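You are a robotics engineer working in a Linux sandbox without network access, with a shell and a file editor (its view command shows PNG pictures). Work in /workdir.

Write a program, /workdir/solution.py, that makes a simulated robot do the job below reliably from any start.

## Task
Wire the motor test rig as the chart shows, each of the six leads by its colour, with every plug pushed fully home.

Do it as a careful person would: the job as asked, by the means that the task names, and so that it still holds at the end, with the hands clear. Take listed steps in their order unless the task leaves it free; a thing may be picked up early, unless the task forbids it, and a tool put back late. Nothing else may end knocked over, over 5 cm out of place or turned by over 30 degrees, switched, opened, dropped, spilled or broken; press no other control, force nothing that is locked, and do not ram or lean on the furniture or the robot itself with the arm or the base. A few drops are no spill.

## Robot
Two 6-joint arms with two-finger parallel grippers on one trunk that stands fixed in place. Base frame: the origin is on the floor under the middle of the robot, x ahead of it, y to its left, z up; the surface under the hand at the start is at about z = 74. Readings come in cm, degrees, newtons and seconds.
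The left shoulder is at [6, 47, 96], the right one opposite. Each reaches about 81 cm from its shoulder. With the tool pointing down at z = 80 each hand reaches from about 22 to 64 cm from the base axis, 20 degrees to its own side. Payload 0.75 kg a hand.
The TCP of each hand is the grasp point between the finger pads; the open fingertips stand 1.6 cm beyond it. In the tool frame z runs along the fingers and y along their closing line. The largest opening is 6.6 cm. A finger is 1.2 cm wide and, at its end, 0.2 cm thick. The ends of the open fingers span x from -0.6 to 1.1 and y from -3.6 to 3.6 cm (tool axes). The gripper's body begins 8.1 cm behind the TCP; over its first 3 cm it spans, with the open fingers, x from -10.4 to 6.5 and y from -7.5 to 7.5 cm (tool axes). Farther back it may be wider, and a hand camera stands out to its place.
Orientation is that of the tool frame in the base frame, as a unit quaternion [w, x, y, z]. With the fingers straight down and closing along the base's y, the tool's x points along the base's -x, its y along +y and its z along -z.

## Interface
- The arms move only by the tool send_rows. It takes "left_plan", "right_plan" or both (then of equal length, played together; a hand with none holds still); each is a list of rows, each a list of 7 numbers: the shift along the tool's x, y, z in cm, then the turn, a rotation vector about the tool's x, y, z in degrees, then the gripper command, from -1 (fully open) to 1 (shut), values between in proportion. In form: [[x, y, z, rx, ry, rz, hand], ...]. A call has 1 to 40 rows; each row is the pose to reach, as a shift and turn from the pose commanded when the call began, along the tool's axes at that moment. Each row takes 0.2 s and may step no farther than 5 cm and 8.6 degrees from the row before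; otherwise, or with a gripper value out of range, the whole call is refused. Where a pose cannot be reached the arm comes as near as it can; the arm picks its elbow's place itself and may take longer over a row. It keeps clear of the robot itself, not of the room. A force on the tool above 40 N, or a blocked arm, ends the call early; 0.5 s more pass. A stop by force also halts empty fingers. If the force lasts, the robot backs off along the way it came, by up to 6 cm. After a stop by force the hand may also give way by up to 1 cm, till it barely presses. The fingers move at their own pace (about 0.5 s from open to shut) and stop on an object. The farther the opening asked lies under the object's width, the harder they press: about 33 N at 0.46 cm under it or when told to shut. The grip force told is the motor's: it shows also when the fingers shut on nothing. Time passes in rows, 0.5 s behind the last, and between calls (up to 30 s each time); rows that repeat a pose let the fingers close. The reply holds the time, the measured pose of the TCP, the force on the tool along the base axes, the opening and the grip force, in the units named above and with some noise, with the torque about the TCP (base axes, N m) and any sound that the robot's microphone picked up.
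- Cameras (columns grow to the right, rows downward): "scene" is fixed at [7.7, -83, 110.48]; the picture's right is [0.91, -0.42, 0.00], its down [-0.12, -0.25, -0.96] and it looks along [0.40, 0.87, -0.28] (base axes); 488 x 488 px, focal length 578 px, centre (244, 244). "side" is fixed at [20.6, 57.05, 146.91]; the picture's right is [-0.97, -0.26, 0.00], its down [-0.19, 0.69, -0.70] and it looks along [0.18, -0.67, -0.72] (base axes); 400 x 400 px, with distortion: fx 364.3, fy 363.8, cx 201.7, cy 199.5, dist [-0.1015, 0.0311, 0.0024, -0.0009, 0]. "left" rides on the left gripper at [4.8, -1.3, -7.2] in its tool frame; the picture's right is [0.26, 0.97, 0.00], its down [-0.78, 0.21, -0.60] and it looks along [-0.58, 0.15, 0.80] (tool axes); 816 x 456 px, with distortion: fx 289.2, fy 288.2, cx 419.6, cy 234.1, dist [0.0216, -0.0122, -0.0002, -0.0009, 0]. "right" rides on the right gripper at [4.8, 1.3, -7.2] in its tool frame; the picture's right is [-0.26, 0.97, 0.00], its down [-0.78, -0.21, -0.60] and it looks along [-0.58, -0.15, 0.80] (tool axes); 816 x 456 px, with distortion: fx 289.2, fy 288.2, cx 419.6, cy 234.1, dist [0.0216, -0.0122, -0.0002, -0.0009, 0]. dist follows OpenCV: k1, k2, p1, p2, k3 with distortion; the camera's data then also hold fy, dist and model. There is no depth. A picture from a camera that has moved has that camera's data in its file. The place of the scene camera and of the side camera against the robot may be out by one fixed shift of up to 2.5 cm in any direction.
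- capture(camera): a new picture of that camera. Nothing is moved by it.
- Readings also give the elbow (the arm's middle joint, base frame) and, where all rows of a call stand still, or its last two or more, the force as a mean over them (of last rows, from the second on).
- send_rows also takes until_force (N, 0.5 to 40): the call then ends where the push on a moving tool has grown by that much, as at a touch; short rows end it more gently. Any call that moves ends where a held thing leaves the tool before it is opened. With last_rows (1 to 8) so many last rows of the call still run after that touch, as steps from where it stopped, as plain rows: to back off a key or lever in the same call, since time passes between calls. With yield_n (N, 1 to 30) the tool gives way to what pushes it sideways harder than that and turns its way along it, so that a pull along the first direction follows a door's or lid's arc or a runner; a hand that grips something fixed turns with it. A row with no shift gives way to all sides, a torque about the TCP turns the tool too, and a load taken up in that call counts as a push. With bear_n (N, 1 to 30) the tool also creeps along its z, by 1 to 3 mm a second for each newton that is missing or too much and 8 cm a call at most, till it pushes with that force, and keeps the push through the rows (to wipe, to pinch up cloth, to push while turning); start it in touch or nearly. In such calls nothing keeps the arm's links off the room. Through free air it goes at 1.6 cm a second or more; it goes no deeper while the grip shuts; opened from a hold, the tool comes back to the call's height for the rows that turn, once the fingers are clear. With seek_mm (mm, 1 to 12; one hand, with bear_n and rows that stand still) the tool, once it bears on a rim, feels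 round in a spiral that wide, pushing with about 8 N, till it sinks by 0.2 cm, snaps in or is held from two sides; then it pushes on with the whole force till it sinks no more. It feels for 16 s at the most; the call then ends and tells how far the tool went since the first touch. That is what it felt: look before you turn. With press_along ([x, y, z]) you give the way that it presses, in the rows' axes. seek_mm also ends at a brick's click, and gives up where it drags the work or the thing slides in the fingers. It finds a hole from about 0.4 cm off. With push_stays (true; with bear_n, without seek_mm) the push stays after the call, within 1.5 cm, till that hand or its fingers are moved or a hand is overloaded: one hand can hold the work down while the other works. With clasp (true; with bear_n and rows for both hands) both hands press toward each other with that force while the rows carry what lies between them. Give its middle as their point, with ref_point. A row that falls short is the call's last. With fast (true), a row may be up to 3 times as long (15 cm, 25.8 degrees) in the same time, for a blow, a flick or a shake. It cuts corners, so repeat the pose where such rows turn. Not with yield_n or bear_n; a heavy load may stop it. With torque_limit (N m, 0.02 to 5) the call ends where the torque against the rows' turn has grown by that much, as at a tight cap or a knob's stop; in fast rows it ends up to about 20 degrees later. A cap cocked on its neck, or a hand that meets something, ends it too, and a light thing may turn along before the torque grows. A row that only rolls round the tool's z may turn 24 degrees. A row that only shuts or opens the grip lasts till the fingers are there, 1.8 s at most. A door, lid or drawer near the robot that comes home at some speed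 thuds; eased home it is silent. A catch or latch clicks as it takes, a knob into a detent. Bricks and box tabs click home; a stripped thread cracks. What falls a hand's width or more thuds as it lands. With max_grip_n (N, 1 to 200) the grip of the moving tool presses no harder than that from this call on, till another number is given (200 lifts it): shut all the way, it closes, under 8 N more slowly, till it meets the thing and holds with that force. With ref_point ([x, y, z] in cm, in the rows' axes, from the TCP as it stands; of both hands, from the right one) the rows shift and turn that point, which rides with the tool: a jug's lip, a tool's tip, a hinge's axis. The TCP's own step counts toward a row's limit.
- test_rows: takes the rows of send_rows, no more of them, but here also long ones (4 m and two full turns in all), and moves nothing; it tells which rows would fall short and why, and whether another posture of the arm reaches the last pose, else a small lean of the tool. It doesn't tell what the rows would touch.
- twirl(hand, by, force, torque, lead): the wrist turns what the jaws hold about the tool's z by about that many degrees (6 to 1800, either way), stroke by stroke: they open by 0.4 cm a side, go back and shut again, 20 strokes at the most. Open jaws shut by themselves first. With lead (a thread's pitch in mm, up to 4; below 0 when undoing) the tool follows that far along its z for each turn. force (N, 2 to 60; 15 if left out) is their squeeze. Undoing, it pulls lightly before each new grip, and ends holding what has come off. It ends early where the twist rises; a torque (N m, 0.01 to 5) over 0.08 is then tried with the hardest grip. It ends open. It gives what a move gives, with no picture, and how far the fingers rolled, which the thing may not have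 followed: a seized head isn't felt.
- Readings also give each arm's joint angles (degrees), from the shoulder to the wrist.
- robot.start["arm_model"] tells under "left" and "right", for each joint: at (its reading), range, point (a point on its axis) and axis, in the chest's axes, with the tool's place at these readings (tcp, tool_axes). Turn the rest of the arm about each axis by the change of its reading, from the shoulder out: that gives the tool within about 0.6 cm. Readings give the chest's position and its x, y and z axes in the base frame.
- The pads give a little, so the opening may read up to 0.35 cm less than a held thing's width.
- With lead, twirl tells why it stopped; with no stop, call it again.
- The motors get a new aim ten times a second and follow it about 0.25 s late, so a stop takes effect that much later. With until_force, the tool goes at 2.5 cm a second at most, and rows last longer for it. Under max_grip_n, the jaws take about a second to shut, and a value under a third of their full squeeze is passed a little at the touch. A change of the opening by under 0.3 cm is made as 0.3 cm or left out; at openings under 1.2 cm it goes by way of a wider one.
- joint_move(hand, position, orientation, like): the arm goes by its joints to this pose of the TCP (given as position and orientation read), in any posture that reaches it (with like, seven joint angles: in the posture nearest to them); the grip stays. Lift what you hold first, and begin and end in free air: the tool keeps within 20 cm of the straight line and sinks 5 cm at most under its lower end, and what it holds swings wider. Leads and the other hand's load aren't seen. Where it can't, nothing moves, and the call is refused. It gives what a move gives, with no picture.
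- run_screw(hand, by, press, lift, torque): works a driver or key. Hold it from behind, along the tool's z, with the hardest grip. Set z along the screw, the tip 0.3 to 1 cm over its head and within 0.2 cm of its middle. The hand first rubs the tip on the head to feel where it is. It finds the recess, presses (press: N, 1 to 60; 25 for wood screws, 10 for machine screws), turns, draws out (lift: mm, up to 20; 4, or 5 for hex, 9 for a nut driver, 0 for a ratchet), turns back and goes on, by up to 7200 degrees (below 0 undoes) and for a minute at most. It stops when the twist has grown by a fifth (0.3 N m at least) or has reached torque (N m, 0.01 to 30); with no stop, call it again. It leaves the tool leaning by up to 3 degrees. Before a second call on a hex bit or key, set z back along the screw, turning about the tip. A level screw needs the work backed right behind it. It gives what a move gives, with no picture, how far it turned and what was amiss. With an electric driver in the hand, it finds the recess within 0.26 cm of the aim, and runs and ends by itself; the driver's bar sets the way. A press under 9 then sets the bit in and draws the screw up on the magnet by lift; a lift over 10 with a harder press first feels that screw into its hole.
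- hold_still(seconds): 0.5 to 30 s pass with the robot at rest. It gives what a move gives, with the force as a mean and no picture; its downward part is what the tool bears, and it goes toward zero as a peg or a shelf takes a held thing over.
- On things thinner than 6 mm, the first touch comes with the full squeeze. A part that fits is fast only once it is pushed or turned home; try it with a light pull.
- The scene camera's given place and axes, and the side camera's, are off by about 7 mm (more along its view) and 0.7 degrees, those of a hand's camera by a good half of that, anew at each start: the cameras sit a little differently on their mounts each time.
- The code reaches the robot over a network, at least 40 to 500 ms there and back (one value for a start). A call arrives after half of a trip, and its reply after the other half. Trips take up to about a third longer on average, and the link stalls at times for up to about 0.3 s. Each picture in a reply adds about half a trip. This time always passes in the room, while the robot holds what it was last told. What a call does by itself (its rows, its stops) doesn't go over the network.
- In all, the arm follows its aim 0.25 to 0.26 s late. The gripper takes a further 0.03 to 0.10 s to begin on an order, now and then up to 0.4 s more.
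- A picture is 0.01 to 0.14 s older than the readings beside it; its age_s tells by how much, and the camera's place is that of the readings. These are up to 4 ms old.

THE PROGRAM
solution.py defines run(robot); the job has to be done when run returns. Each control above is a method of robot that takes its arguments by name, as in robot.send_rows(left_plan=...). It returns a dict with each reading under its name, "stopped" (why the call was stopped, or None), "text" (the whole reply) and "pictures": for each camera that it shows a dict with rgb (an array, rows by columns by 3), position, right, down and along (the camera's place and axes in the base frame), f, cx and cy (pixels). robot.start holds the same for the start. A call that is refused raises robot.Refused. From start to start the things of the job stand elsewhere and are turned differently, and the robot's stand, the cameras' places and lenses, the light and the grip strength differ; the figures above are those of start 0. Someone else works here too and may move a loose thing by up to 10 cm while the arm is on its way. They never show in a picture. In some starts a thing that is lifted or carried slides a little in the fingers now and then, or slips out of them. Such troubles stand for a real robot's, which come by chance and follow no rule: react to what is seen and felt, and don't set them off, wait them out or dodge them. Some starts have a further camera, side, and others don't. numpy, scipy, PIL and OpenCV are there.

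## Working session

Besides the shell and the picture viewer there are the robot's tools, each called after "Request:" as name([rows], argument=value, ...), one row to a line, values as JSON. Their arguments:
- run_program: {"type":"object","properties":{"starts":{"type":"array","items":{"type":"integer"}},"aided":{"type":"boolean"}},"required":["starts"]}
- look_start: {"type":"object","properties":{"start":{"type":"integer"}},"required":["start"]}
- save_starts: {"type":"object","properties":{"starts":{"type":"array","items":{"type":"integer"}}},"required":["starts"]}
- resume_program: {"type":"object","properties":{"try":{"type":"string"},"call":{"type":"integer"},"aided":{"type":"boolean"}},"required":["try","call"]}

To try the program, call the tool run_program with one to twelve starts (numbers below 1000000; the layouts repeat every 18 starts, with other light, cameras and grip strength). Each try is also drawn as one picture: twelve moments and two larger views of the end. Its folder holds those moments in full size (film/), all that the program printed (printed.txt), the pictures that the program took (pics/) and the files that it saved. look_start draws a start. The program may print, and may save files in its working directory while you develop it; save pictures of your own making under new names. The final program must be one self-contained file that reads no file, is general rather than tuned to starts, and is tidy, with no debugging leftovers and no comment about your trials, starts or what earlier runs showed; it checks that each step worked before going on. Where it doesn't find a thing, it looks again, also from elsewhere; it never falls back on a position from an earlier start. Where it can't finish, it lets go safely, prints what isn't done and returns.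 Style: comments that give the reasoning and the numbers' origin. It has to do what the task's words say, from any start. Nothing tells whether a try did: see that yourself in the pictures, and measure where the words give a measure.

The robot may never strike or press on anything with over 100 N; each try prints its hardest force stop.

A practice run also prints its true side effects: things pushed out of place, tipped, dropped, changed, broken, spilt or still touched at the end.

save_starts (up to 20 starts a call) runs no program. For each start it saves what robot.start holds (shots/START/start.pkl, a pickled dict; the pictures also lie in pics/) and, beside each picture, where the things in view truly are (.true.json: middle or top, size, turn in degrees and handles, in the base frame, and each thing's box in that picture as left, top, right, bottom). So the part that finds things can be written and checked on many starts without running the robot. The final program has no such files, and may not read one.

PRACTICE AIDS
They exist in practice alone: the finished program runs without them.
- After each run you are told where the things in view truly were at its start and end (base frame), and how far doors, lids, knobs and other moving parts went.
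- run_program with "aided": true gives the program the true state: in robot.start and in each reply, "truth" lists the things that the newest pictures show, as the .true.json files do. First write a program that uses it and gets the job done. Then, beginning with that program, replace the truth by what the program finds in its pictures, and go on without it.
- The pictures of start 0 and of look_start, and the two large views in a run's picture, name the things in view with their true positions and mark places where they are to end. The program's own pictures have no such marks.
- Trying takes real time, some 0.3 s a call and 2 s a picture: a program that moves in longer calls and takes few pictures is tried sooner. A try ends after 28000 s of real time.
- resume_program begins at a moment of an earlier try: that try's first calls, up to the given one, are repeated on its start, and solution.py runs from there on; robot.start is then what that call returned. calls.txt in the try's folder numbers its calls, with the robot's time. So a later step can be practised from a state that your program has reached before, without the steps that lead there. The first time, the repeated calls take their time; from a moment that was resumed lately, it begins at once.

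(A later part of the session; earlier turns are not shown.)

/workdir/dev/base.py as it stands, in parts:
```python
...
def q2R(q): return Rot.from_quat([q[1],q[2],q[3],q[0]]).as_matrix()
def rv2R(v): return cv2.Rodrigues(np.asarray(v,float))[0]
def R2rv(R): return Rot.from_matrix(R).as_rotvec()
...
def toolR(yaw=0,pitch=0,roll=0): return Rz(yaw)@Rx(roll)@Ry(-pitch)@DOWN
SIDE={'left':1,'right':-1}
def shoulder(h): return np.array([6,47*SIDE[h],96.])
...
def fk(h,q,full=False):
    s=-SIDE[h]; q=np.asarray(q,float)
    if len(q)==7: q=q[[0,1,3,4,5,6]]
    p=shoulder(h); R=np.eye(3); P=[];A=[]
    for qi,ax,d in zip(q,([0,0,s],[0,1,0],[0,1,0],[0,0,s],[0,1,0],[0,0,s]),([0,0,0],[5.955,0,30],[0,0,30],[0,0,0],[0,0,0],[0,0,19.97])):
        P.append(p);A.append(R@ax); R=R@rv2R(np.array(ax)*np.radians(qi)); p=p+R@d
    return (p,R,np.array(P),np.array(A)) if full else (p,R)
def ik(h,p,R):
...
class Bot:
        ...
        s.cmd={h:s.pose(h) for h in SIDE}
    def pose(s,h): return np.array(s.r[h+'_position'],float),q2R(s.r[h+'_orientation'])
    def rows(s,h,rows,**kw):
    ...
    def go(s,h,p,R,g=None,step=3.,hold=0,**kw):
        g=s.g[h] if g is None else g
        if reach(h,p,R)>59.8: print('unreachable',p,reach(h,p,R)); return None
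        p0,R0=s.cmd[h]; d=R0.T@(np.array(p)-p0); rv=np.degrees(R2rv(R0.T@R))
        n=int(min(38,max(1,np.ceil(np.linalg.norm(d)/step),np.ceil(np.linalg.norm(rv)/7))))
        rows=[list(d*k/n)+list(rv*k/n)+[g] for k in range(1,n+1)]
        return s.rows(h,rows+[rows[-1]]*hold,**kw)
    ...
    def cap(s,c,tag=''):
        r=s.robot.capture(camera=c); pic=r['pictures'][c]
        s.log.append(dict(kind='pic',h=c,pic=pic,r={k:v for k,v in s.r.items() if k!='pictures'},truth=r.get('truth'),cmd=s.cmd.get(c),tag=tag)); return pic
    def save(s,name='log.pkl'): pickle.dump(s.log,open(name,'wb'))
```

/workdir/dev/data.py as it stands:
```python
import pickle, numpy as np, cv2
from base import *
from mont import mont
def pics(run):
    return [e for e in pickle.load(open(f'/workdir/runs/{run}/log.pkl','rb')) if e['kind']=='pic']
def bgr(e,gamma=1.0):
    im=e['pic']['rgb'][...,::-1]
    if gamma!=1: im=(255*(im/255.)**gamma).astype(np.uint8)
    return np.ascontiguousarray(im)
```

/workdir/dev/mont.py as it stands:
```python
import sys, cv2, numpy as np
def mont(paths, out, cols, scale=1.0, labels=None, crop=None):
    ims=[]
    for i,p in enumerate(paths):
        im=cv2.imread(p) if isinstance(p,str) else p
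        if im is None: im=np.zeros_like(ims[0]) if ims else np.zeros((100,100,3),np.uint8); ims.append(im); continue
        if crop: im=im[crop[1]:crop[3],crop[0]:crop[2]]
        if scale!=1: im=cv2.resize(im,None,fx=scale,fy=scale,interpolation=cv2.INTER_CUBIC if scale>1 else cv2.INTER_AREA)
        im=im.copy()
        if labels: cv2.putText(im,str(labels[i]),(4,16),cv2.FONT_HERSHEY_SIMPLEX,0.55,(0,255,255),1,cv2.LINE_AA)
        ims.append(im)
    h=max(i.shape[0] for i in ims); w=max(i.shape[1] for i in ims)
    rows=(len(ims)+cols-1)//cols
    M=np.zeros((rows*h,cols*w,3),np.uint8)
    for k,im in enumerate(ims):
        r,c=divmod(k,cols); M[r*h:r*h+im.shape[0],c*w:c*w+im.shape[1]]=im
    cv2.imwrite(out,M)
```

View /workdir/v/a.png

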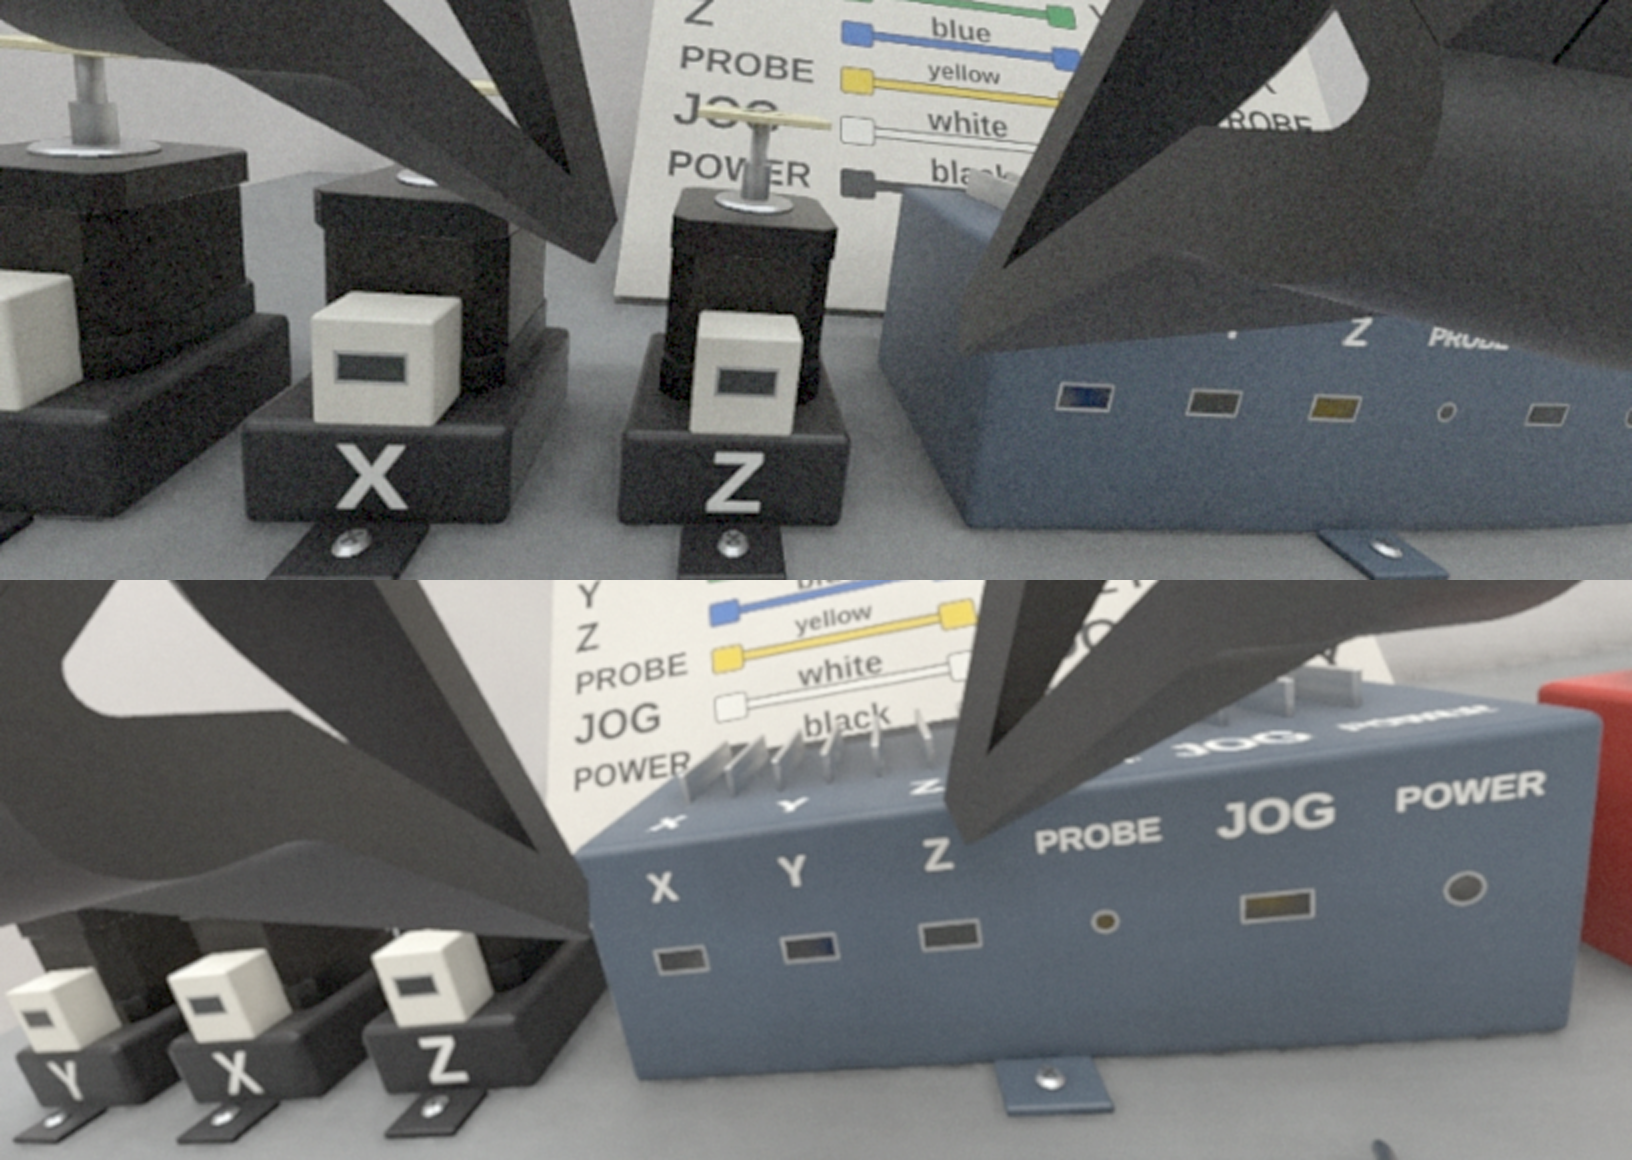

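View /workdir/v/b.png

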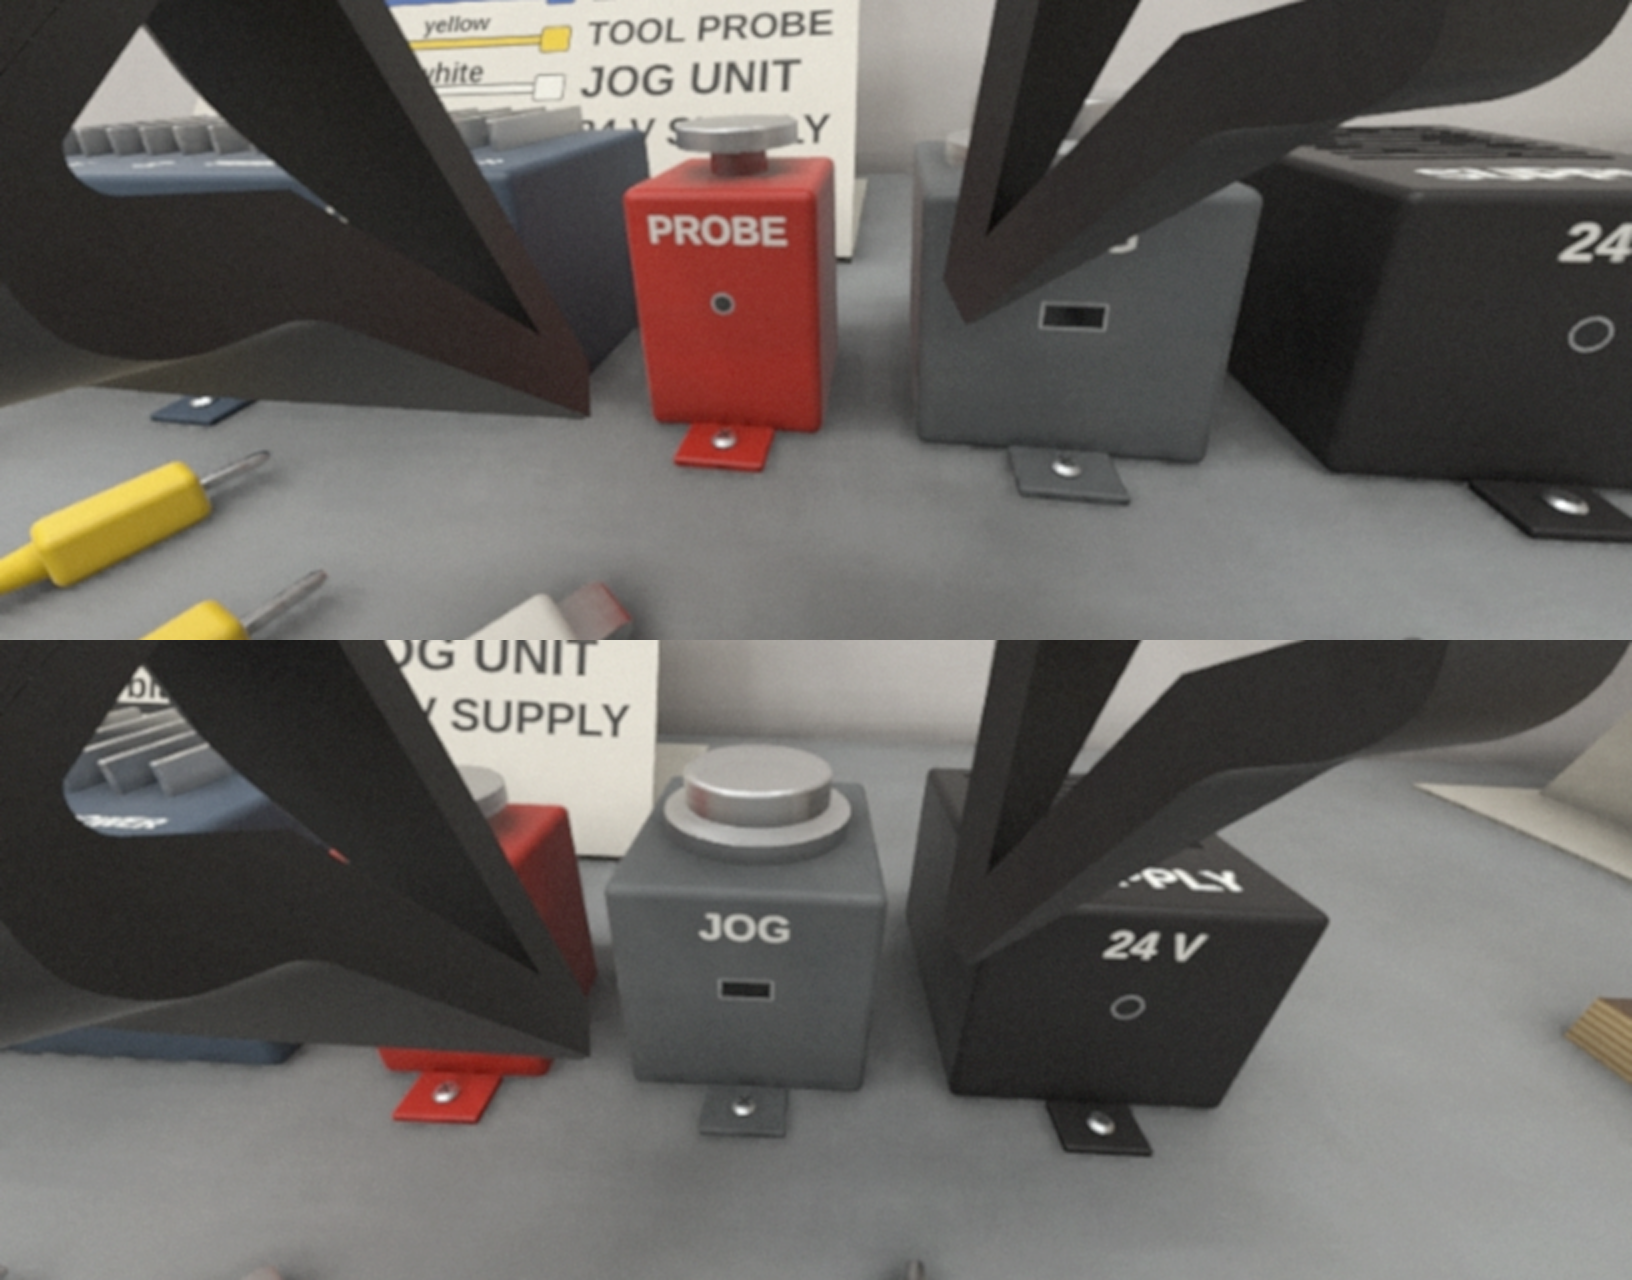

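```bash
cd /workdir/dev; cat > sfm.py <<'EOF'
import sys
from data import *
import scipy.sparse as sp, scipy.sparse.linalg as spl
def camRt(pic):
    R=np.array([pic['right'],pic['down'],pic['along']],float).T
    u,_,v=np.linalg.svd(R); return np.array(pic['position'],float),u@v
def K(pic): return np.array([[pic['f'],0,pic['cx']],[0,pic.get('fy',pic['f']),pic['cy']],[0,0,1]])
def run(name):
    P=pics(name); sift=cv2.SIFT_create(3000,contrastThreshold=0.02)
    masks={}
    for h in SIDE:
        G=np.array([cv2.cvtColor(e['pic']['rgb'],cv2.COLOR_RGB2GRAY) for e in P if e['h']==h])
        m=(np.percentile(G,85,axis=0)<np.percentile(G,85)*0.55).astype(np.uint8)
        masks[h]=1-cv2.dilate(m,np.ones((15,15),np.uint8))
    F=[]
    for e in P:
        g=cv2.cvtColor(e['pic']['rgb'],cv2.COLOR_RGB2GRAY); g=(255*(g/255.)**0.7).astype(np.uint8)
        k,d=sift.detectAndCompute(g,masks[e['h']])
        pt=np.array([x.pt for x in k])-0.25+0.5
        n=cv2.undistortPointsIter(pt[:,None],K(e['pic']),np.array(e['pic']['dist'],float),None,None,(3,30,1e-9))[:,0]
        d=np.sqrt(d/d.sum(1,keepdims=True))
        F.append((n,d))
    C=[camRt(e['pic']) for e in P]; C0=[c for c in C]
    par={}
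    def find(a):
        while par.setdefault(a,a)!=a: par[a]=par[par[a]]; a=par[a]
        return a
    for i in range(len(P)):
        for j in range(i+1,len(P)):
            if np.linalg.norm(C[i][0]-C[j][0])>22: continue
            S=F[i][1]@F[j][1].T; o=np.argsort(-S,1)[:,:2]; ar=np.arange(len(S))
            d1=np.sqrt(np.maximum(2-2*S[ar,o[:,0]],0)); d2=np.sqrt(np.maximum(2-2*S[ar,o[:,1]],0))
            ok=(d1<0.75*d2)&(S.argmax(0)[o[:,0]]==ar); a=ar[ok]; b=o[ok,0]
            if len(a)<15: continue
            E,inl=cv2.findEssentialMat(F[i][0][a],F[j][0][b],np.eye(3),cv2.RANSAC,0.999,0.8/289)
            if inl is None or inl.sum()<15: continue
            for x,y in zip(a[inl[:,0]>0],b[inl[:,0]>0]): par[find((i,x))]=find((j,y))
    T={}
    for a in list(par): T.setdefault(find(a),[]).append(a)
    T=[t for t in T.values() if len(t)>=3 and len(set(i for i,_ in t))==len(t)]
    ci=np.array([i for t in T for i,_ in t]); pi=np.array([k for k,t in enumerate(T) for _ in t]); uv=np.array([F[i][0][x] for t in T for i,x in t])
    cp=np.array([c[0] for c in C]); cR=np.array([c[1] for c in C]); cp0=cp.copy(); cR0=cR.copy()
    d=np.einsum('nij,nj->ni',cR[ci],np.c_[uv,np.ones(len(uv))]); d/=np.linalg.norm(d,axis=1,keepdims=True)
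    M=np.eye(3)-d[:,:,None]*d[:,None]; A=np.zeros((len(T),3,3)); B=np.zeros((len(T),3)); np.add.at(A,pi,M); np.add.at(B,pi,np.einsum('nij,nj->ni',M,cp[ci]))
    X=np.linalg.solve(A+1e-4*np.eye(3),(B+1e-4*np.array([65,0,80]))[...,None])[...,0]
    nc=len(P)
    for it,sc in enumerate([20]*4+[8]*4+[3]*5+[1]*8+[0.5]*10):
        x=np.einsum('nji,nj->ni',cR[ci],X[pi]-cp[ci]); z=np.maximum(x[:,2],1); r=(x[:,:2]/z[:,None]-uv)*289
        w=(x[:,2]>3)/(1+(r**2).sum(1)/sc**2)/ (0.5*max(sc,1))**2
        Jp=np.zeros((len(r),2,3)); Jp[:,0,0]=Jp[:,1,1]=289/z; Jp[:,:,2]=-289*x[:,:2]/z[:,None]**2
        JX=Jp@cR[ci].transpose(0,2,1); v=X[pi]-cp[ci]
        Jc=np.concatenate([-JX,np.cross(JX,v[:,None])],2)
        J=np.concatenate([Jc,JX],2)*np.sqrt(w)[:,None,None]
        cols=np.concatenate([ci[:,None]*6+np.arange(6),nc*6+pi[:,None]*3+np.arange(3)],1)
        Js=sp.csr_matrix((J.ravel(),(np.repeat(np.arange(2*len(r)),9),np.repeat(cols,2,0).ravel())),shape=(2*len(r),nc*6+3*len(T)))
        pw=np.r_[np.tile([1,1,1,100,100,100.],nc),np.full(3*len(T),1e-3)]
        pr=np.r_[np.c_[cp-cp0,Rot.from_matrix(cR@cR0.transpose(0,2,1)).as_rotvec()].ravel(),np.zeros(3*len(T))]
        H=(Js.T@Js+sp.diags(pw)).tocsc(); g=Js.T@(r*np.sqrt(w)[:,None]).ravel()+pw*pr
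        n=nc*6; Hpp=H[n:,n:].tobsr((3,3)); Hi=sp.bsr_matrix((np.linalg.inv(Hpp.data),Hpp.indices,Hpp.indptr)).tocsr(); Hcp=H[:n,n:].tocsr()
        dc=np.linalg.solve(H[:n,:n].toarray()-(Hcp@Hi@Hcp.T).toarray(),-(g[:n]-Hcp@(Hi@g[n:]))); dX=Hi@(-g[n:]-Hcp.T@dc)
        dc=dc.reshape(-1,6); cp+=dc[:,:3]; cR=Rot.from_rotvec(dc[:,3:]).as_matrix()@cR; X+=dX.reshape(-1,3)
    e=np.linalg.norm(r,axis=1); n=np.bincount(ci[e<1],minlength=nc)
    print(name,len(T),len(r),'median',np.median(e),'inl',(e<1).mean(),n)
    pickle.dump(dict(cp=cp,cR=cR,X=X,n=n,nX=np.bincount(pi[e<1],minlength=len(T))),open(f'/workdir/runs/{name}/sfm.pkl','wb'))
    for i in range(0,nc,3): print(i,P[i]['h'],n[i],cp[i]-cp0[i],np.degrees(R2rv(cR[i]@cR0[i].T)))
if __name__=='__main__':
    for n in sys.argv[1:]: run(n)
EOF
time python3 sfm.py 005_start0 005_start9
```

```text
005_start0 2411 17881 median 0.24229909200944608 inl 0.8078407247916783 [ 91 138  23 104  19  20  26  54  34  63  54 151 137  82  46  98  50 125 151 215 247 112 192 208 229 106 207 204 115 255 233 229 289 324 235 293 204 142  45  86  29  57
  87  79 122 171  67 261 139  60  75  70 264  93 329 214 163 313 337 261 284 228 325 301 233 406 288 336 404 415 254 202 311 274 391 353 367 246]
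0 left 91 [ 1.08 -0.3  -0.02] [ 3.6  -1.04 -4.83]
3 left 104 [ 0.14 -0.24 -0.47] [ 6.13 -0.44 -6.34]
6 left 26 [ 0.1  -0.23 -0.18] [ 5.45  0.98 -6.86]
9 left 63 [ 0.36 -0.14 -0.05] [ 5.45  0.55 -6.38]
12 left 137 [ 0.14 -0.18 -0.16] [ 6.04 -0.4  -6.33]
15 left 98 [ 0.33 -0.6   0.07] [ 5.97 -0.13 -5.52]
18 left 151 [ 0.29 -0.22 -0.04] [ 5.19 -0.07 -6.41]
21 left 112 [ 0.49 -0.15  0.13] [ 4.89 -0.37 -6.66]
24 left 229 [ 0.3  -0.32  0.01] [ 5.82 -0.85 -5.76]
27 left 204 [ 0.22 -0.41 -0.13] [ 5.75 -0.48 -5.58]
30 left 233 [ 0.29 -0.29 -0.2 ] [ 5.64 -0.61 -5.08]
33 left 324 [ 0.66 -0.21  0.07] [ 5.11 -1.15 -5.  ]
36 left 204 [ 0.35 -0.28 -0.06] [ 5.19 -0.76 -5.2 ]
39 right 86 [-0.74  0.2   0.15] [-3.11  2.51  9.25]
42 right 87 [ 0.42 -0.16  0.24] [-2.81 -1.5   8.71]
45 right 171 [ 0.68 -0.35  0.54] [-3.28 -2.4   7.73]
48 right 139 [0.07 0.02 0.23] [-2.05 -1.44  9.07]
51 right 70 [-0.42  0.25  0.1 ] [-1.86 -1.02  9.12]
54 right 329 [-0.46  0.33  0.2 ] [-1.98 -0.7   9.17]
57 right 313 [ 0.37 -0.14  0.41] [-1.95 -2.84  7.96]
60 right 284 [-0.76  0.31  0.02] [-2.38 -1.08  9.33]
63 right 301 [-0.69  0.24  0.04] [-1.59 -1.92  8.62]
66 right 288 [-1.25  0.63  0.05] [-2.45 -0.31  8.86]
69 right 415 [-0.33  0.05  0.19] [-1.13 -2.5   7.91]
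72 right 311 [-1.13  0.57  0.1 ] [-2.46 -1.23  8.  ]
75 right 353 [-0.86  0.32  0.15] [-2.02 -2.42  8.11]
005_start9 2075 13777 median 0.26265140957206357 inl 0.8019888219496262 [ 97  32   0  22   0   0  15  13   4  32   7  91 112  70  34  58  16  67  86  93 143 104  67  85 132  54 116  64  53 155 146 176 203 224 185 239 110  94  32  11  25  51
  91  92 105 131  67 195 112  60  57  55 245  85 229 180 134 267 283 192 318 183 313 228 222 354 242 316 370 342 280 203 350 272 286 315 357 200]
0 left 97 [ 0.19 -0.03 -0.5 ] [-0.25  0.15  4.46]
3 left 22 [0.88 0.39 1.02] [-1.78  1.23  3.09]
6 left 15 [ 0.42 -0.45 -1.32] [-3.51 -1.13  4.88]
9 left 32 [-0.   -0.2  -0.12] [-1.52 -0.02  4.71]
12 left 112 [-0.05 -0.2   0.  ] [-2.41  0.49  4.28]
15 left 58 [-0.09  0.06  0.  ] [-2.74  0.01  4.06]
18 left 86 [ 0.12 -0.04 -0.1 ] [-1.57  0.14  4.73]
21 left 104 [ 0.09 -0.23 -0.21] [-1.33  0.1   4.83]
24 left 132 [ 0.08 -0.04  0.  ] [-2.35  0.35  4.3 ]
27 left 64 [ 0.1   0.16 -0.01] [-2.38  0.31  4.3 ]
30 left 146 [ 0.16  0.11 -0.11] [-1.92  0.26  4.33]
33 left 224 [ 0.18 -0.1  -0.3 ] [-1.59  0.33  4.41]
36 left 110 [ 0.24  0.08 -0.21] [-1.65  0.07  4.46]
39 right 11 [-0.15  0.12 -0.03] [ 1.43 -0.5  -1.16]
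42 right 91 [-0.12  0.1   0.03] [ 1.58 -0.22 -1.01]
45 right 131 [-0.13  0.12 -0.09] [ 1.55  0.   -0.88]
48 right 112 [-0.1   0.02 -0.  ] [ 1.53 -0.18 -1.06]
51 right 55 [-0.18  0.07  0.1 ] [ 1.36 -0.4  -1.13]
54 right 229 [-0.17 -0.03  0.01] [ 1.43 -0.27 -0.99]
57 right 267 [-0.07 -0.13 -0.07] [ 1.48  0.22 -0.88]
60 right 318 [-0.12 -0.13 -0.  ] [ 1.55  0.05 -0.93]
63 right 228 [-0.16 -0.16  0.09] [ 1.39 -0.2  -0.97]
66 right 242 [-0.22 -0.17  0.04] [ 1.4  -0.36 -0.77]
69 right 342 [-0.11 -0.22 -0.  ] [ 1.31 -0.02 -0.9 ]
72 right 350 [-0.31 -0.16  0.09] [ 1.44 -0.24 -0.58]
75 right 315 [-0.2  -0.31  0.07] [ 1.51  0.17 -0.74]
real	2m1.334s
user	3m39.260s
sys	0m3.317s
```

```bash
cd /workdir/dev; cat > fitarm.py <<'EOF'
import sys
from data import *
from sfm import camRt
from scipy.optimize import least_squares
def grav(h,q):
    p,R,P,A=fk(h,q,True)
    ms=[(0.5*(P[1]+P[2]),1.0,2),(0.5*(P[2]+P[4]),0.9,3),(P[4]+R[:,2]*7,0.8,6)]
    t=np.zeros(6)
    for c,m,n in ms:
        for j in range(n): t[j]+=A[j]@np.cross((c-P[j])/100,[0,0,-9.81*m])
    return t
def load(name):
    P=pics(name); S=pickle.load(open(f'/workdir/runs/{name}/sfm.pkl','rb'))
    D={}
    for h in SIDE:
        I=[i for i,e in enumerate(P) if e['h']==h]
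        o=[];Rs=[]
        for i in I:
            cp,cR=camRt(P[i]['pic']); r=P[i]['r']; R=q2R(r[h+'_orientation']); o.append(R.T@(cp-r[h+'_position'])); Rs.append(R.T@cR)
        o=np.mean(o,0); Rm=Rot.from_matrix(Rs).mean().as_matrix()
        L=[];qp=None
        for i in I:
            cp,cR=camRt(P[i]['pic']); R=cR@Rm.T; p=cp-R@o; q=ik(h,p,R)
            s=np.zeros(6) if qp is None else np.sign(q-qp); qp=q
            qc=ik(h,*P[i]['cmd'])
            if S['n'][i]>60: L.append((q,grav(h,q),s,S['cp'][i],S['cR'][i],i,qc-q))
        D[h]=(o,Rm,L)
    return P,S,D
def fit(name,use):
    P,S,D=load(name)
    def res(x,out=False):
        r=[];G=rv2R(x[3:6]*0.01); c0=np.array([50,0,80.])
        for k,h in enumerate(SIDE):
            o,Rm,L=D[h]; y=x[7+k*36:7+(k+1)*36]
            for q,t,s,cp,cR,i,dq in L:
                p,R=fk(h,q+y[:6]+y[12:18]*t*use[0]+y[18:24]*s*use[1]+y[30:36]*dq*use[3])
                p=p+use[2]*(y[24:27]+np.cross(np.radians(y[27:30]),p-shoulder(h))); R=rv2R(use[2]*np.radians(y[27:30]))@R
                pc=p+R@(o+y[6:9]); Rc=R@rv2R(np.radians(y[9:12]))@Rm
                pt=c0+x[:3]+(1+0.01*x[6])*G@(cp-c0); Rt=G@cR
                e=np.degrees(R2rv(Rt@Rc.T))
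                r.append(np.r_[(pt-pc)*10,e*3])
        r=np.array(r)
        if out: return r
        return np.r_[r.ravel(),x*0.1,x[13:19]*0.5,x[49:55]*0.5]
    s=least_squares(res,np.zeros(7+72),loss='soft_l1',f_scale=1.0,max_nfev=12)
    r=res(s.x,True); n=len(D['left'][2])
    print(name,use,'rms mm',r[:n,:3].std(0),r[n:,:3].std(0),'deg',r[:n,3:].std(0)/3,r[n:,3:].std(0)/3)
    print('  sim',s.x[:7])
    for k in range(2):
        y=s.x[7+k*36:7+(k+1)*36]; print('  off',y[:6],'cam',y[6:12],*(['grav',y[12:18]] if use[0] else []),*(['bl',y[18:24]] if use[1] else []),*(['base',y[24:30]] if use[2] else []),*(['dq',y[30:]] if use[3] else []))
    return s.x
if __name__=='__main__':
  for name in sys.argv[1:]:
    for use in ((0,0,0,0),(1,0,0,0),(1,1,0,0),(1,0,0,1)): fit(name,use)
EOF
export OMP_NUM_THREADS=1 OPENBLAS_NUM_THREADS=1; python3 fitarm.py 005_start0 > /tmp/a & python3 fitarm.py 005_start9 > /tmp/b; wait; cat /tmp/a /tmp/b
```

```text
005_start0 (0, 0, 0, 0) rms mm [0.37 0.25 0.52] [0.28 0.4  0.2 ] deg [0.04 0.08 0.05] [0.06 0.06 0.05]
  sim [-0.25  0.87  0.33  0.37 -1.64  0.75  0.01]
  off [ 0.19  0.4  -0.15 -3.52  1.49 -4.49] cam [ 0.08 -0.51 -0.51 -0.61  0.2   0.2 ]
  off [ 2.28  0.62 -0.64 -3.94 -2.43 -3.66] cam [ 0.04 -0.17 -0.41 -0.08  0.5  -0.12]
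005_start0 (1, 0, 0, 0) rms mm [0.31 0.36 0.49] [1.06 0.52 0.22] deg [0.08 0.1  0.04] [0.06 0.08 0.06]
  sim [-0.24  0.95  0.18  0.6  -1.46  0.65  0.23]
  off [ 0.24  0.4   0.09 -3.62  1.61 -2.24] cam [ 0.11 -0.23 -0.54 -0.67  0.25  2.1 ] grav [ 0.    0.02 -0.09 -0.09  0.02 -0.  ]
  off [ 2.47  0.35 -0.44 -3.96 -2.12 -1.94] cam [ 0.21 -0.4  -0.11 -0.16  0.69 -1.75] grav [ 0.    0.02 -0.13  0.28 -0.25  0.  ]
005_start0 (1, 1, 0, 0) rms mm [0.3  0.34 0.48] [1.15 0.46 0.2 ] deg [0.07 0.1  0.05] [0.06 0.08 0.07]
  sim [-0.28  0.96  0.15  0.67 -1.43  0.59  0.21]
  off [ 0.29  0.38  0.1  -3.62  1.58 -2.33] cam [ 0.09 -0.2  -0.55 -0.63  0.22  2.15] grav [-0.    0.03 -0.08 -0.    0.02  0.  ] bl [ 0.01 -0.    0.02  0.05 -0.02  0.05]
  off [ 2.5   0.36 -0.42 -3.92 -2.14 -1.9 ] cam [ 0.24 -0.38 -0.07 -0.15  0.68 -1.69] grav [-0.    0.01 -0.11  0.18 -0.27  0.  ] bl [ 0.03  0.01 -0.02 -0.02 -0.01  0.01]
005_start0 (1, 0, 0, 1) rms mm [0.48 0.3  0.64] [0.47 0.47 0.29] deg [0.06 0.1  0.14] [0.1  0.11 0.09]
  sim [-0.46  0.74  0.21  0.28 -1.24  0.52 -0.07]
  off [ 0.3   0.57  0.21 -3.02  1.29 -2.33] cam [ 0.12 -0.32 -0.56 -0.88  0.16  2.31] grav [-0.   -0.   -0.1  -0.32  0.27  0.  ] dq [-0.02 -0.02 -0.03  0.21  0.06  0.27]
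  off [ 2.37  0.61  0.55 -3.59 -2.6  -1.87] cam [-0.03 -0.37 -0.52  0.05  0.25 -1.8 ] grav [-0.    0.   -0.24 -0.09  0.13 -0.  ] dq [-0.01 -0.01 -0.1   0.17  0.1   0.05]
005_start9 (0, 0, 0, 0) rms mm [0.17 0.26 0.39] [0.16 0.27 0.27] deg [0.03 0.05 0.04] [0.04 0.03 0.04]
  sim [ 0.35 -0.23  0.16 -0.31  0.43 -0.83  0.85]
  off [-0.12 -0.13  0.19  0.68 -0.85  4.  ] cam [-0.38  0.43  0.07 -0.55  0.28  0.01]
  off [-0.44 -0.12  0.13  0.74  0.15  0.79] cam [-0.02 -0.18 -0.37 -0.68 -0.36  0.07]
005_start9 (1, 0, 0, 0) rms mm [0.18 0.25 0.4 ] [0.16 0.27 0.26] deg [0.03 0.06 0.04] [0.04 0.04 0.04]
  sim [ 0.35 -0.22  0.13 -0.29  0.45 -0.84  0.86]
  off [-0.12 -0.12  0.23  0.65 -0.83  3.82] cam [-0.38  0.42  0.08 -0.52  0.29 -0.16] grav [-0.    0.   -0.01  0.23 -0.12  0.  ]
  off [-0.43 -0.08  0.2   0.74  0.14  0.81] cam [-0.03 -0.18 -0.35 -0.69 -0.38  0.05] grav [-0.   -0.   -0.02  0.19  0.11  0.  ]
005_start9 (1, 1, 0, 0) rms mm [0.18 0.23 0.37] [0.16 0.26 0.25] deg [0.03 0.05 0.04] [0.04 0.03 0.04]
  sim [ 0.34 -0.22  0.15 -0.28  0.43 -0.81  0.87]
  off [-0.12 -0.21  0.32  0.64 -0.83  3.85] cam [-0.37  0.42  0.07 -0.54  0.3  -0.17] grav [-0.    0.01 -0.04  0.05 -0.15  0.  ] bl [ 0.01 -0.01 -0.01 -0.02 -0.03 -0.01]
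  off [-0.43 -0.09  0.22  0.77  0.15  0.78] cam [-0.03 -0.19 -0.36 -0.7  -0.4   0.05] grav [ 0.   -0.   -0.03  0.13  0.17  0.  ] bl [-0.01 -0.01 -0.   -0.    0.01  0.01]
005_start9 (1, 0, 0, 1) rms mm [0.19 0.23 0.36] [0.16 0.26 0.25] deg [0.03 0.05 0.04] [0.04 0.04 0.04]
  sim [ 0.35 -0.22  0.15 -0.29  0.44 -0.83  0.86]
  off [-0.1  -0.18  0.35  0.66 -0.82  3.83] cam [-0.39  0.44  0.06 -0.53  0.29 -0.17] grav [-0.    0.01 -0.06  0.08 -0.09  0.  ] dq [-0.02 -0.01 -0.05 -0.03 -0.06  0.  ]
  off [-0.43 -0.09  0.19  0.76  0.14  0.81] cam [-0.02 -0.18 -0.37 -0.68 -0.37  0.05] grav [ 0.   -0.   -0.02  0.06  0.09 -0.  ] dq [-0.02 -0.01 -0.02 -0.03 -0.02  0.01]
```

```bash
cd /workdir; cat > solution.py <<'EOF'
import sys; sys.path.insert(0,'/workdir/dev')
from base import *
def run(robot):
    b=Bot(robot); out=open('fric.txt','w')
    b.go('right',[30,-40,100],toolR())
    for h in ('left','right'):
        sg=SIDE[h]
        if h=='right': b.go('left',[30,20,92],toolR(0,20)); b.go('left',[30,40,100],toolR())
        b.go(h,[27,18*sg,92],toolR(0,-25)) if 0 else None
        b.go(h,[38,30*sg,88],toolR(0,0)); b.go(h,[44,34*sg,80],toolR(0,-20))
        for g in (-1,-0.7,-0.4,-0.1,0.2,0.45,0.6,0.8,1):
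            r=b.go(h,*b.cmd[h],g=g,hold=2); b.cap(h,'finger'); print(h,g,r[h+'_finger_gap'],file=out)
        b.go(h,[38,30*sg,88],toolR(0,0),g=-1)
        p=np.array([46,3*sg,82.]);R=toolR(0,35); b.go(h,p,R)
        q0=ik(h,p,R)
        seq=list(np.arange(1,9))+list(np.arange(7,-9,-1))+list(np.arange(-7,3))
        if h=='right': seq=[3,6,6,6,6,3,0,0,0,5,-4,3,-2,1,0,0]
        for k in seq:
            q=q0+k*0.25*np.array([1,1,1,1,1,1]); r=b.go(h,*fk(h,q))
            print(h,k,r['time_s'],ik(h,*b.pose(h))-q0,ik(h,*b.pose(h))-q,r[h+'_wrist_force'],file=out)
        for t in (2,5,10):
            b.r=robot.hold_still(seconds=t); print(h,'hold',t,ik(h,*b.pose(h))-q,b.r[h+'_wrist_force'],file=out)
    b.save(); out.close()
EOF
```

```text
(no output)
```

Request:
run_program(starts=[0,9])

```text
start 0: the program ran to its end; ended at 139 s after 103 calls; force stops 0; side effects: none; picture: runs/006_start0/film.png
truly, at the start (base frame, cm): red lead middle [28.5, 16.4, 74.3]; red plug middle [40.5, 16.6, 74.6], turned -103.0 degrees; red plug middle [39.3, 11.1, 74.6], turned -103.0 degrees; green lead middle [31.8, 25.3, 74.3]; green plug middle [43.6, 27.2, 74.6], turned -94.0 degrees; green plug middle [43.2, 21.6, 74.6], turned -94.0 degrees; blue lead middle [34.4, -3.6, 74.5]; blue plug middle [43.2, 4.6, 74.6], turned -64.0 degrees; blue plug middle [45.7, -0.1, 74.6], turned -57.0 degrees; yellow lead middle [33.6, -7.5, 74.5]; yellow plug middle [46.1, -9.4, 74.6], turned -112.0 degrees; yellow plug middle [43.0, -14.6, 74.6], turned -108.0 degrees; white lead middle [32.7, -15.5, 74.3]; white plug middle [43.7, -20.1, 74.6], turned -126.0 degrees; white plug middle [40.4, -24.6, 74.6], turned -126.0 degrees; black lead middle [32.4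, -33.3, 74.3]
truly, at the end (base frame, cm): red lead middle [28.5, 16.4, 74.3]; red plug middle [40.5, 16.6, 74.6], turned -103.0 degrees; red plug middle [39.3, 11.1, 74.6], turned -103.0 degrees; green lead middle [31.8, 25.3, 74.3]; green plug middle [43.6, 27.2, 74.6], turned -94.0 degrees; green plug middle [43.2, 21.6, 74.6], turned -94.0 degrees; blue lead middle [34.4, -3.6, 74.5]; blue plug middle [43.2, 4.6, 74.6], turned -64.0 degrees; blue plug middle [45.7, -0.1, 74.6], turned -57.0 degrees; yellow lead middle [33.6, -7.5, 74.5]; yellow plug middle [46.1, -9.4, 74.6], turned -112.0 degrees; yellow plug middle [43.0, -14.6, 74.6], turned -108.0 degrees; white lead middle [32.7, -15.5, 74.3]; white plug middle [43.7, -20.1, 74.6], turned -126.0 degrees; white plug middle [40.4, -24.6, 74.6], turned -126.0 degrees; black lead middle [32.4, -33.3, 74.3]

start 9: the program ran to its end; ended at 122 s after 103 calls; force stops 0; side effects: none; picture: runs/006_start9/film.png
truly, at the start (base frame, cm): red lead middle [30.3, -0.3, 74.3]; red plug middle [41.8, 3.0, 74.6], turned -88.0 degrees; red plug middle [42.1, -2.6, 74.6], turned -88.0 degrees; green lead middle [29.2, 9.6, 74.3]; green plug middle [38.5, 17.0, 74.6], turned -65.0 degrees; green plug middle [40.9, 12.0, 74.6], turned -65.0 degrees; blue lead middle [40.0, -13.6, 74.3]; blue plug middle [50.0, -7.0, 74.6], turned -70.0 degrees; blue plug middle [51.9, -12.2, 74.6], turned -70.0 degrees; yellow lead middle [32.9, -23.4, 74.3]; yellow plug middle [44.5, -19.3, 74.6], turned -84.0 degrees; yellow plug middle [45.1, -24.9, 74.6], turned -84.0 degrees; white lead middle [37.5, -36.0, 74.3]; white plug middle [47.5, -32.5, 74.6], turned -64.0 degrees; white plug middle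 [49.9, -37.5, 74.6], turned -64.0 degrees; black lead middle [26.7, -41.0, 74.2]
truly, at the end (base frame, cm): red lead middle [30.3, -0.3, 74.3]; red plug middle [41.8, 3.0, 74.6], turned -88.0 degrees; red plug middle [42.1, -2.6, 74.6], turned -88.0 degrees; green lead middle [29.2, 9.6, 74.3]; green plug middle [38.5, 17.0, 74.6], turned -65.0 degrees; green plug middle [40.9, 12.0, 74.6], turned -65.0 degrees; blue lead middle [40.0, -13.6, 74.3]; blue plug middle [50.0, -7.0, 74.6], turned -70.0 degrees; blue plug middle [51.9, -12.2, 74.6], turned -70.0 degrees; yellow lead middle [32.9, -23.4, 74.3]; yellow plug middle [44.5, -19.3, 74.6], turned -84.0 degrees; yellow plug middle [45.1, -24.9, 74.6], turned -84.0 degrees; white lead middle [37.5, -36.0, 74.3]; white plug middle [47.5, -32.5, 74.6], turned -64.0 degrees; white plug middle [49.9, -37.5, 74.6], turned -64.0 degrees; black lead middle [26.7, -41.0, 74.2]
```

```bash
cd /workdir; ls runs; cat runs/006_start0/fric.txt | cut -c1-140
```

```text
002_start1
003_start0
005_start0
005_start9
006_start0
006_start9
left -1 6.6
left -0.7 5.59
left -0.4 4.61
left -0.1 3.6
left 0.2 2.6
left 0.45 1.8
left 0.6 1.29
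left 0.8 0.59
left 1 0.0
left 1 27.4 [ 0.06 -0.27  0.53  0.7   0.23 -0.14] [-0.19 -0.52  0.28  0.45 -0.02 -0.39] [-4.8, 6.4, 1.6]
left 2 28.4 [ 0.32 -0.06  0.51  0.84  0.31  0.18] [-0.18 -0.56  0.01  0.34 -0.19 -0.32] [-1.5, 3.3, 1.4]
left 3 29.4 [0.57 0.38 0.49 1.21 1.   0.22] [-0.18 -0.37 -0.26  0.46  0.25 -0.53] [-2.6, 4.7, 1.5]
left 4 30.3 [0.71 0.52 0.57 1.35 1.01 0.57] [-0.29 -0.48 -0.43  0.35  0.01 -0.43] [0.7, -1.4, 3.0]
left 5 31.2 [1.16 0.86 0.63 1.36 1.34 1.15] [-0.09 -0.39 -0.62  0.11  0.09 -0.1 ] [0.6, -1.8, 1.9]
left 6 32.1 [1.18 1.14 0.78 1.93 1.56 0.86] [-0.32 -0.36 -0.72  0.43  0.06 -0.64] [0.8, -0.3, 1.4]
left 7 33.0 [1.62 1.25 1.57 1.82 1.57 1.6 ] [-0.13 -0.5  -0.18  0.07 -0.18 -0.15] [0.6, 0.7, 2.5]
left 8 33.9 [1.83 1.57 1.46 2.11 1.85 1.48] [-0.17 -0.43 -0.54  0.11 -0.15 -0.52] [0.0, -0.6, 1.7]
left 7 34.8 [1.87 1.61 1.52 2.17 1.96 1.6 ] [ 0.12 -0.14 -0.23  0.42  0.21 -0.15] [-0.5, 1.0, 1.1]
left 6 35.7 [1.62 1.62 1.46 2.23 1.72 1.24] [ 0.12  0.12 -0.04  0.73  0.22 -0.26] [-0.2, -0.1, 1.0]
left 5 36.6 [1.49 1.63 1.3  1.72 1.64 1.18] [ 0.24  0.38  0.05  0.47  0.39 -0.07] [-0.8, 0.6, 0.1]
left 4 37.5 [1.11 1.63 1.09 1.83 1.62 0.32] [ 0.11  0.63  0.09  0.83  0.62 -0.68] [-1.9, 2.1, -1.5]
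left 3 38.4 [0.9  1.62 0.91 1.3  1.05 0.68] [ 0.15  0.87  0.16  0.55  0.3  -0.07] [-0.8, 2.7, -1.5]
left 2 39.3 [0.64 1.55 0.7  1.18 0.89 0.11] [ 0.14  1.05  0.2   0.68  0.39 -0.39] [-1.0, 0.9, -1.9]
left 1 40.2 [ 0.41  1.57  0.24  1.19  0.86 -0.23] [ 0.16  1.32 -0.01  0.94  0.61 -0.48] [-0.8, 0.2, -3.0]
left 0 41.1 [ 0.05  1.5   0.09  0.97  0.35 -0.72] [ 0.05  1.5   0.09  0.97  0.35 -0.72] [1.0, -1.4, -3.3]
left -1 42.2 [-0.1   1.4  -0.2   0.46  0.21 -0.37] [ 0.15  1.65  0.05  0.71  0.46 -0.12] [1.3, -2.2, -3.9]
left -2 43.1 [-0.39  0.99 -0.33  0.17 -0.24 -0.73] [ 0.11  1.49  0.17  0.67  0.26 -0.23] [1.5, -3.8, -3.8]
left -3 44.0 [-0.54  1.01 -1.01 -0.18 -0.18 -0.98] [ 0.21  1.76 -0.26  0.57  0.57 -0.23] [1.1, -2.3, -3.2]
left -4 44.9 [-0.83  0.81 -1.3  -0.1  -0.23 -1.44] [ 0.17  1.81 -0.3   0.9   0.77 -0.44] [-0.3, 0.3, -3.2]
left -5 45.8 [-1.11  0.29 -1.16 -0.6  -0.98 -1.63] [ 0.14  1.54  0.09  0.65  0.27 -0.38] [2.4, -3.4, -4.1]
left -6 46.8 [-1.26  0.14 -1.27 -0.85 -1.11 -1.53] [ 0.24  1.64  0.23  0.65  0.39 -0.03] [1.2, -0.9, -4.4]
left -7 47.6 [-1.57 -0.26 -1.42 -1.   -1.51 -2.13] [ 0.18  1.49  0.33  0.75  0.24 -0.38] [0.0, -1.1, -4.1]
left -8 48.6 [-1.81 -0.27 -2.06 -1.14 -1.43 -2.35] [ 0.19  1.73 -0.06  0.86  0.57 -0.35] [1.4, -0.6, -4.5]
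left -7 49.5 [-1.81 -0.34 -1.95 -1.43 -1.76 -1.82] [-0.06  1.41 -0.2   0.32 -0.01 -0.07] [5.0, -7.0, -3.8]
left -6 50.4 [-1.63 -0.34 -2.04 -1.14 -1.36 -1.73] [-0.13  1.16 -0.54  0.36  0.14 -0.23] [3.6, -4.3, -3.1]
left -5 51.3 [-1.42 -0.39 -1.71 -0.78 -1.14 -1.74] [-0.17  0.86 -0.46  0.47  0.11 -0.49] [0.7, 0.0, -1.5]
left -4 52.2 [-1.22 -0.25 -1.85 -0.7  -0.74 -1.24] [-0.22  0.75 -0.85  0.3   0.26 -0.24] [2.5, -5.6, -0.8]
left -3 53.1 [-0.93 -0.26 -1.79 -0.23 -0.27 -1.25] [-0.18  0.49 -1.04  0.52  0.48 -0.5 ] [1.5, -1.2, 0.2]
left -2 54.0 [-0.7  -0.3  -1.07 -0.35 -0.51 -0.68] [-0.2   0.2  -0.57  0.15 -0.01 -0.18] [2.5, -2.6, 0.6]
left -1 54.9 [-0.53 -0.35 -0.7   0.35 -0.39 -0.78] [-0.28 -0.1  -0.45  0.6  -0.14 -0.53] [-0.7, 0.8, 0.2]
left 0 55.8 [-0.19 -0.28 -0.35  0.26 -0.04 -0.02] [-0.19 -0.28 -0.35  0.26 -0.04 -0.02] [1.6, -2.7, 1.5]
left 1 56.7 [ 0.06 -0.18 -0.26  0.5   0.35  0.13] [-0.19 -0.43 -0.51  0.25  0.1  -0.12] [0.3, -0.9, 1.7]
left 2 57.6 [0.38 0.05 0.22 0.45 0.48 0.63] [-0.12 -0.45 -0.28 -0.05 -0.02  0.13] [0.7, -1.5, 2.9]
left hold 2 [-0.12 -0.37 -0.3   0.08  0.07  0.04] [0.4, -1.1, 2.2]
left hold 5 [-0.09 -0.23 -0.32  0.59  0.21 -0.14] [-2.4, 4.3, 1.4]
left hold 10 [-0.1  -0.09 -0.29  0.48  0.15 -0.14] [-1.3, 1.6, 1.5]
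right -1 6.6
right -0.7 5.59
right -0.4 4.61
right -0.1 3.6
right 0.2 2.6
right 0.45 1.8
right 0.6 1.29
right 0.8 0.59
right 1 0.0
right 3 105.8 [0.66 0.73 0.26 0.47 0.92 0.59] [-0.09 -0.02 -0.49 -0.28  0.17 -0.16] [-2.1, -4.3, 1.1]
right 6 106.7 [1.21 1.22 0.85 1.25 1.35 1.29] [-0.29 -0.28 -0.65 -0.25 -0.15 -0.21] [0.5, 1.0, 1.2]
right 6 107.6 [1.19 1.49 0.71 1.44 1.6  1.11] [-0.31 -0.01 -0.79 -0.06  0.1  -0.39] [-0.9, -2.3, 1.6]
right 6 108.5 [1.19 1.46 0.8  1.41 1.52 1.05] [-0.31 -0.04 -0.7  -0.09  0.02 -0.45] [-0.2, -1.0, 1.6]
right 6 109.5 [1.19 1.46 0.85 1.39 1.48 1.09] [-0.31 -0.04 -0.65 -0.11 -0.02 -0.41] [-1.3, -2.0, 2.2]
right 3 110.4 [0.67 1.56 0.25 0.9  1.46 0.62] [-0.08  0.81 -0.5   0.15  0.71 -0.13] [-2.1, -4.1, 0.1]
right 0 111.3 [-0.02  1.53  0.03 -0.02  0.53  0.12] [-0.02  1.53  0.03 -0.02  0.53  0.12] [0.8, 1.7, -3.4]
right 0 112.2 [-0.04  1.53 -0.07  0.04  0.59  0.02] [-0.04  1.53 -0.07  0.04  0.59  0.02] [0.8, 1.3, -3.0]
right 0 113.1 [-0.1   1.51 -0.09  0.09  0.47 -0.05] [-0.1   1.51 -0.09  0.09  0.47 -0.05] [0.3, 1.4, -2.5]
right 5 114.0 [1.01 1.4  0.43 1.29 1.17 0.58] [-0.24  0.15 -0.82  0.04 -0.08 -0.67] [1.2, 3.0, 0.9]
right -4 115.3 [-1.11  0.56 -0.8  -0.87 -0.63 -1.28] [-0.11  1.56  0.2   0.13  0.37 -0.28] [0.7, 1.2, -4.3]
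right 3 116.4 [ 0.56  0.67 -0.05  0.62  0.78  0.23] [-0.19 -0.08 -0.8  -0.13  0.03 -0.52] [-1.0, -0.6, 1.1]
right -2 117.3 [-0.64  0.77 -0.44 -0.12 -0.06 -0.82] [-0.14  1.27  0.06  0.38  0.44 -0.32] [-0.2, -1.0, -2.2]
right 1 118.2 [ 0.06  0.71  0.05 -0.15  0.05 -0.02] [-0.19  0.46 -0.2  -0.4  -0.2  -0.27] [1.2, 3.0, -0.9]
right 0 119.1 [ 0.05  0.74 -0.03  0.02  0.28  0.02] [ 0.05  0.74 -0.03  0.02  0.28  0.02] [0.3, 0.5, -1.0]
right 0 120.0 [ 0.01  0.7  -0.09  0.08  0.33 -0.1 ] [ 0.01  0.7  -0.09  0.08  0.33 -0.1 ] [0.0, 0.7, -1.0]
right hold 2 [ 0.02  0.65  0.01 -0.11  0.17  0.09] [0.1, 0.7, -1.0]
right hold 5 [-0.01  0.71 -0.2  -0.03  0.26 -0.06] [1.1, 1.7, -0.2]
right hold 10 [-0.01  0.58 -0.13 -0.11  0.18  0.  ] [1.3, 1.2, 0.1]
```

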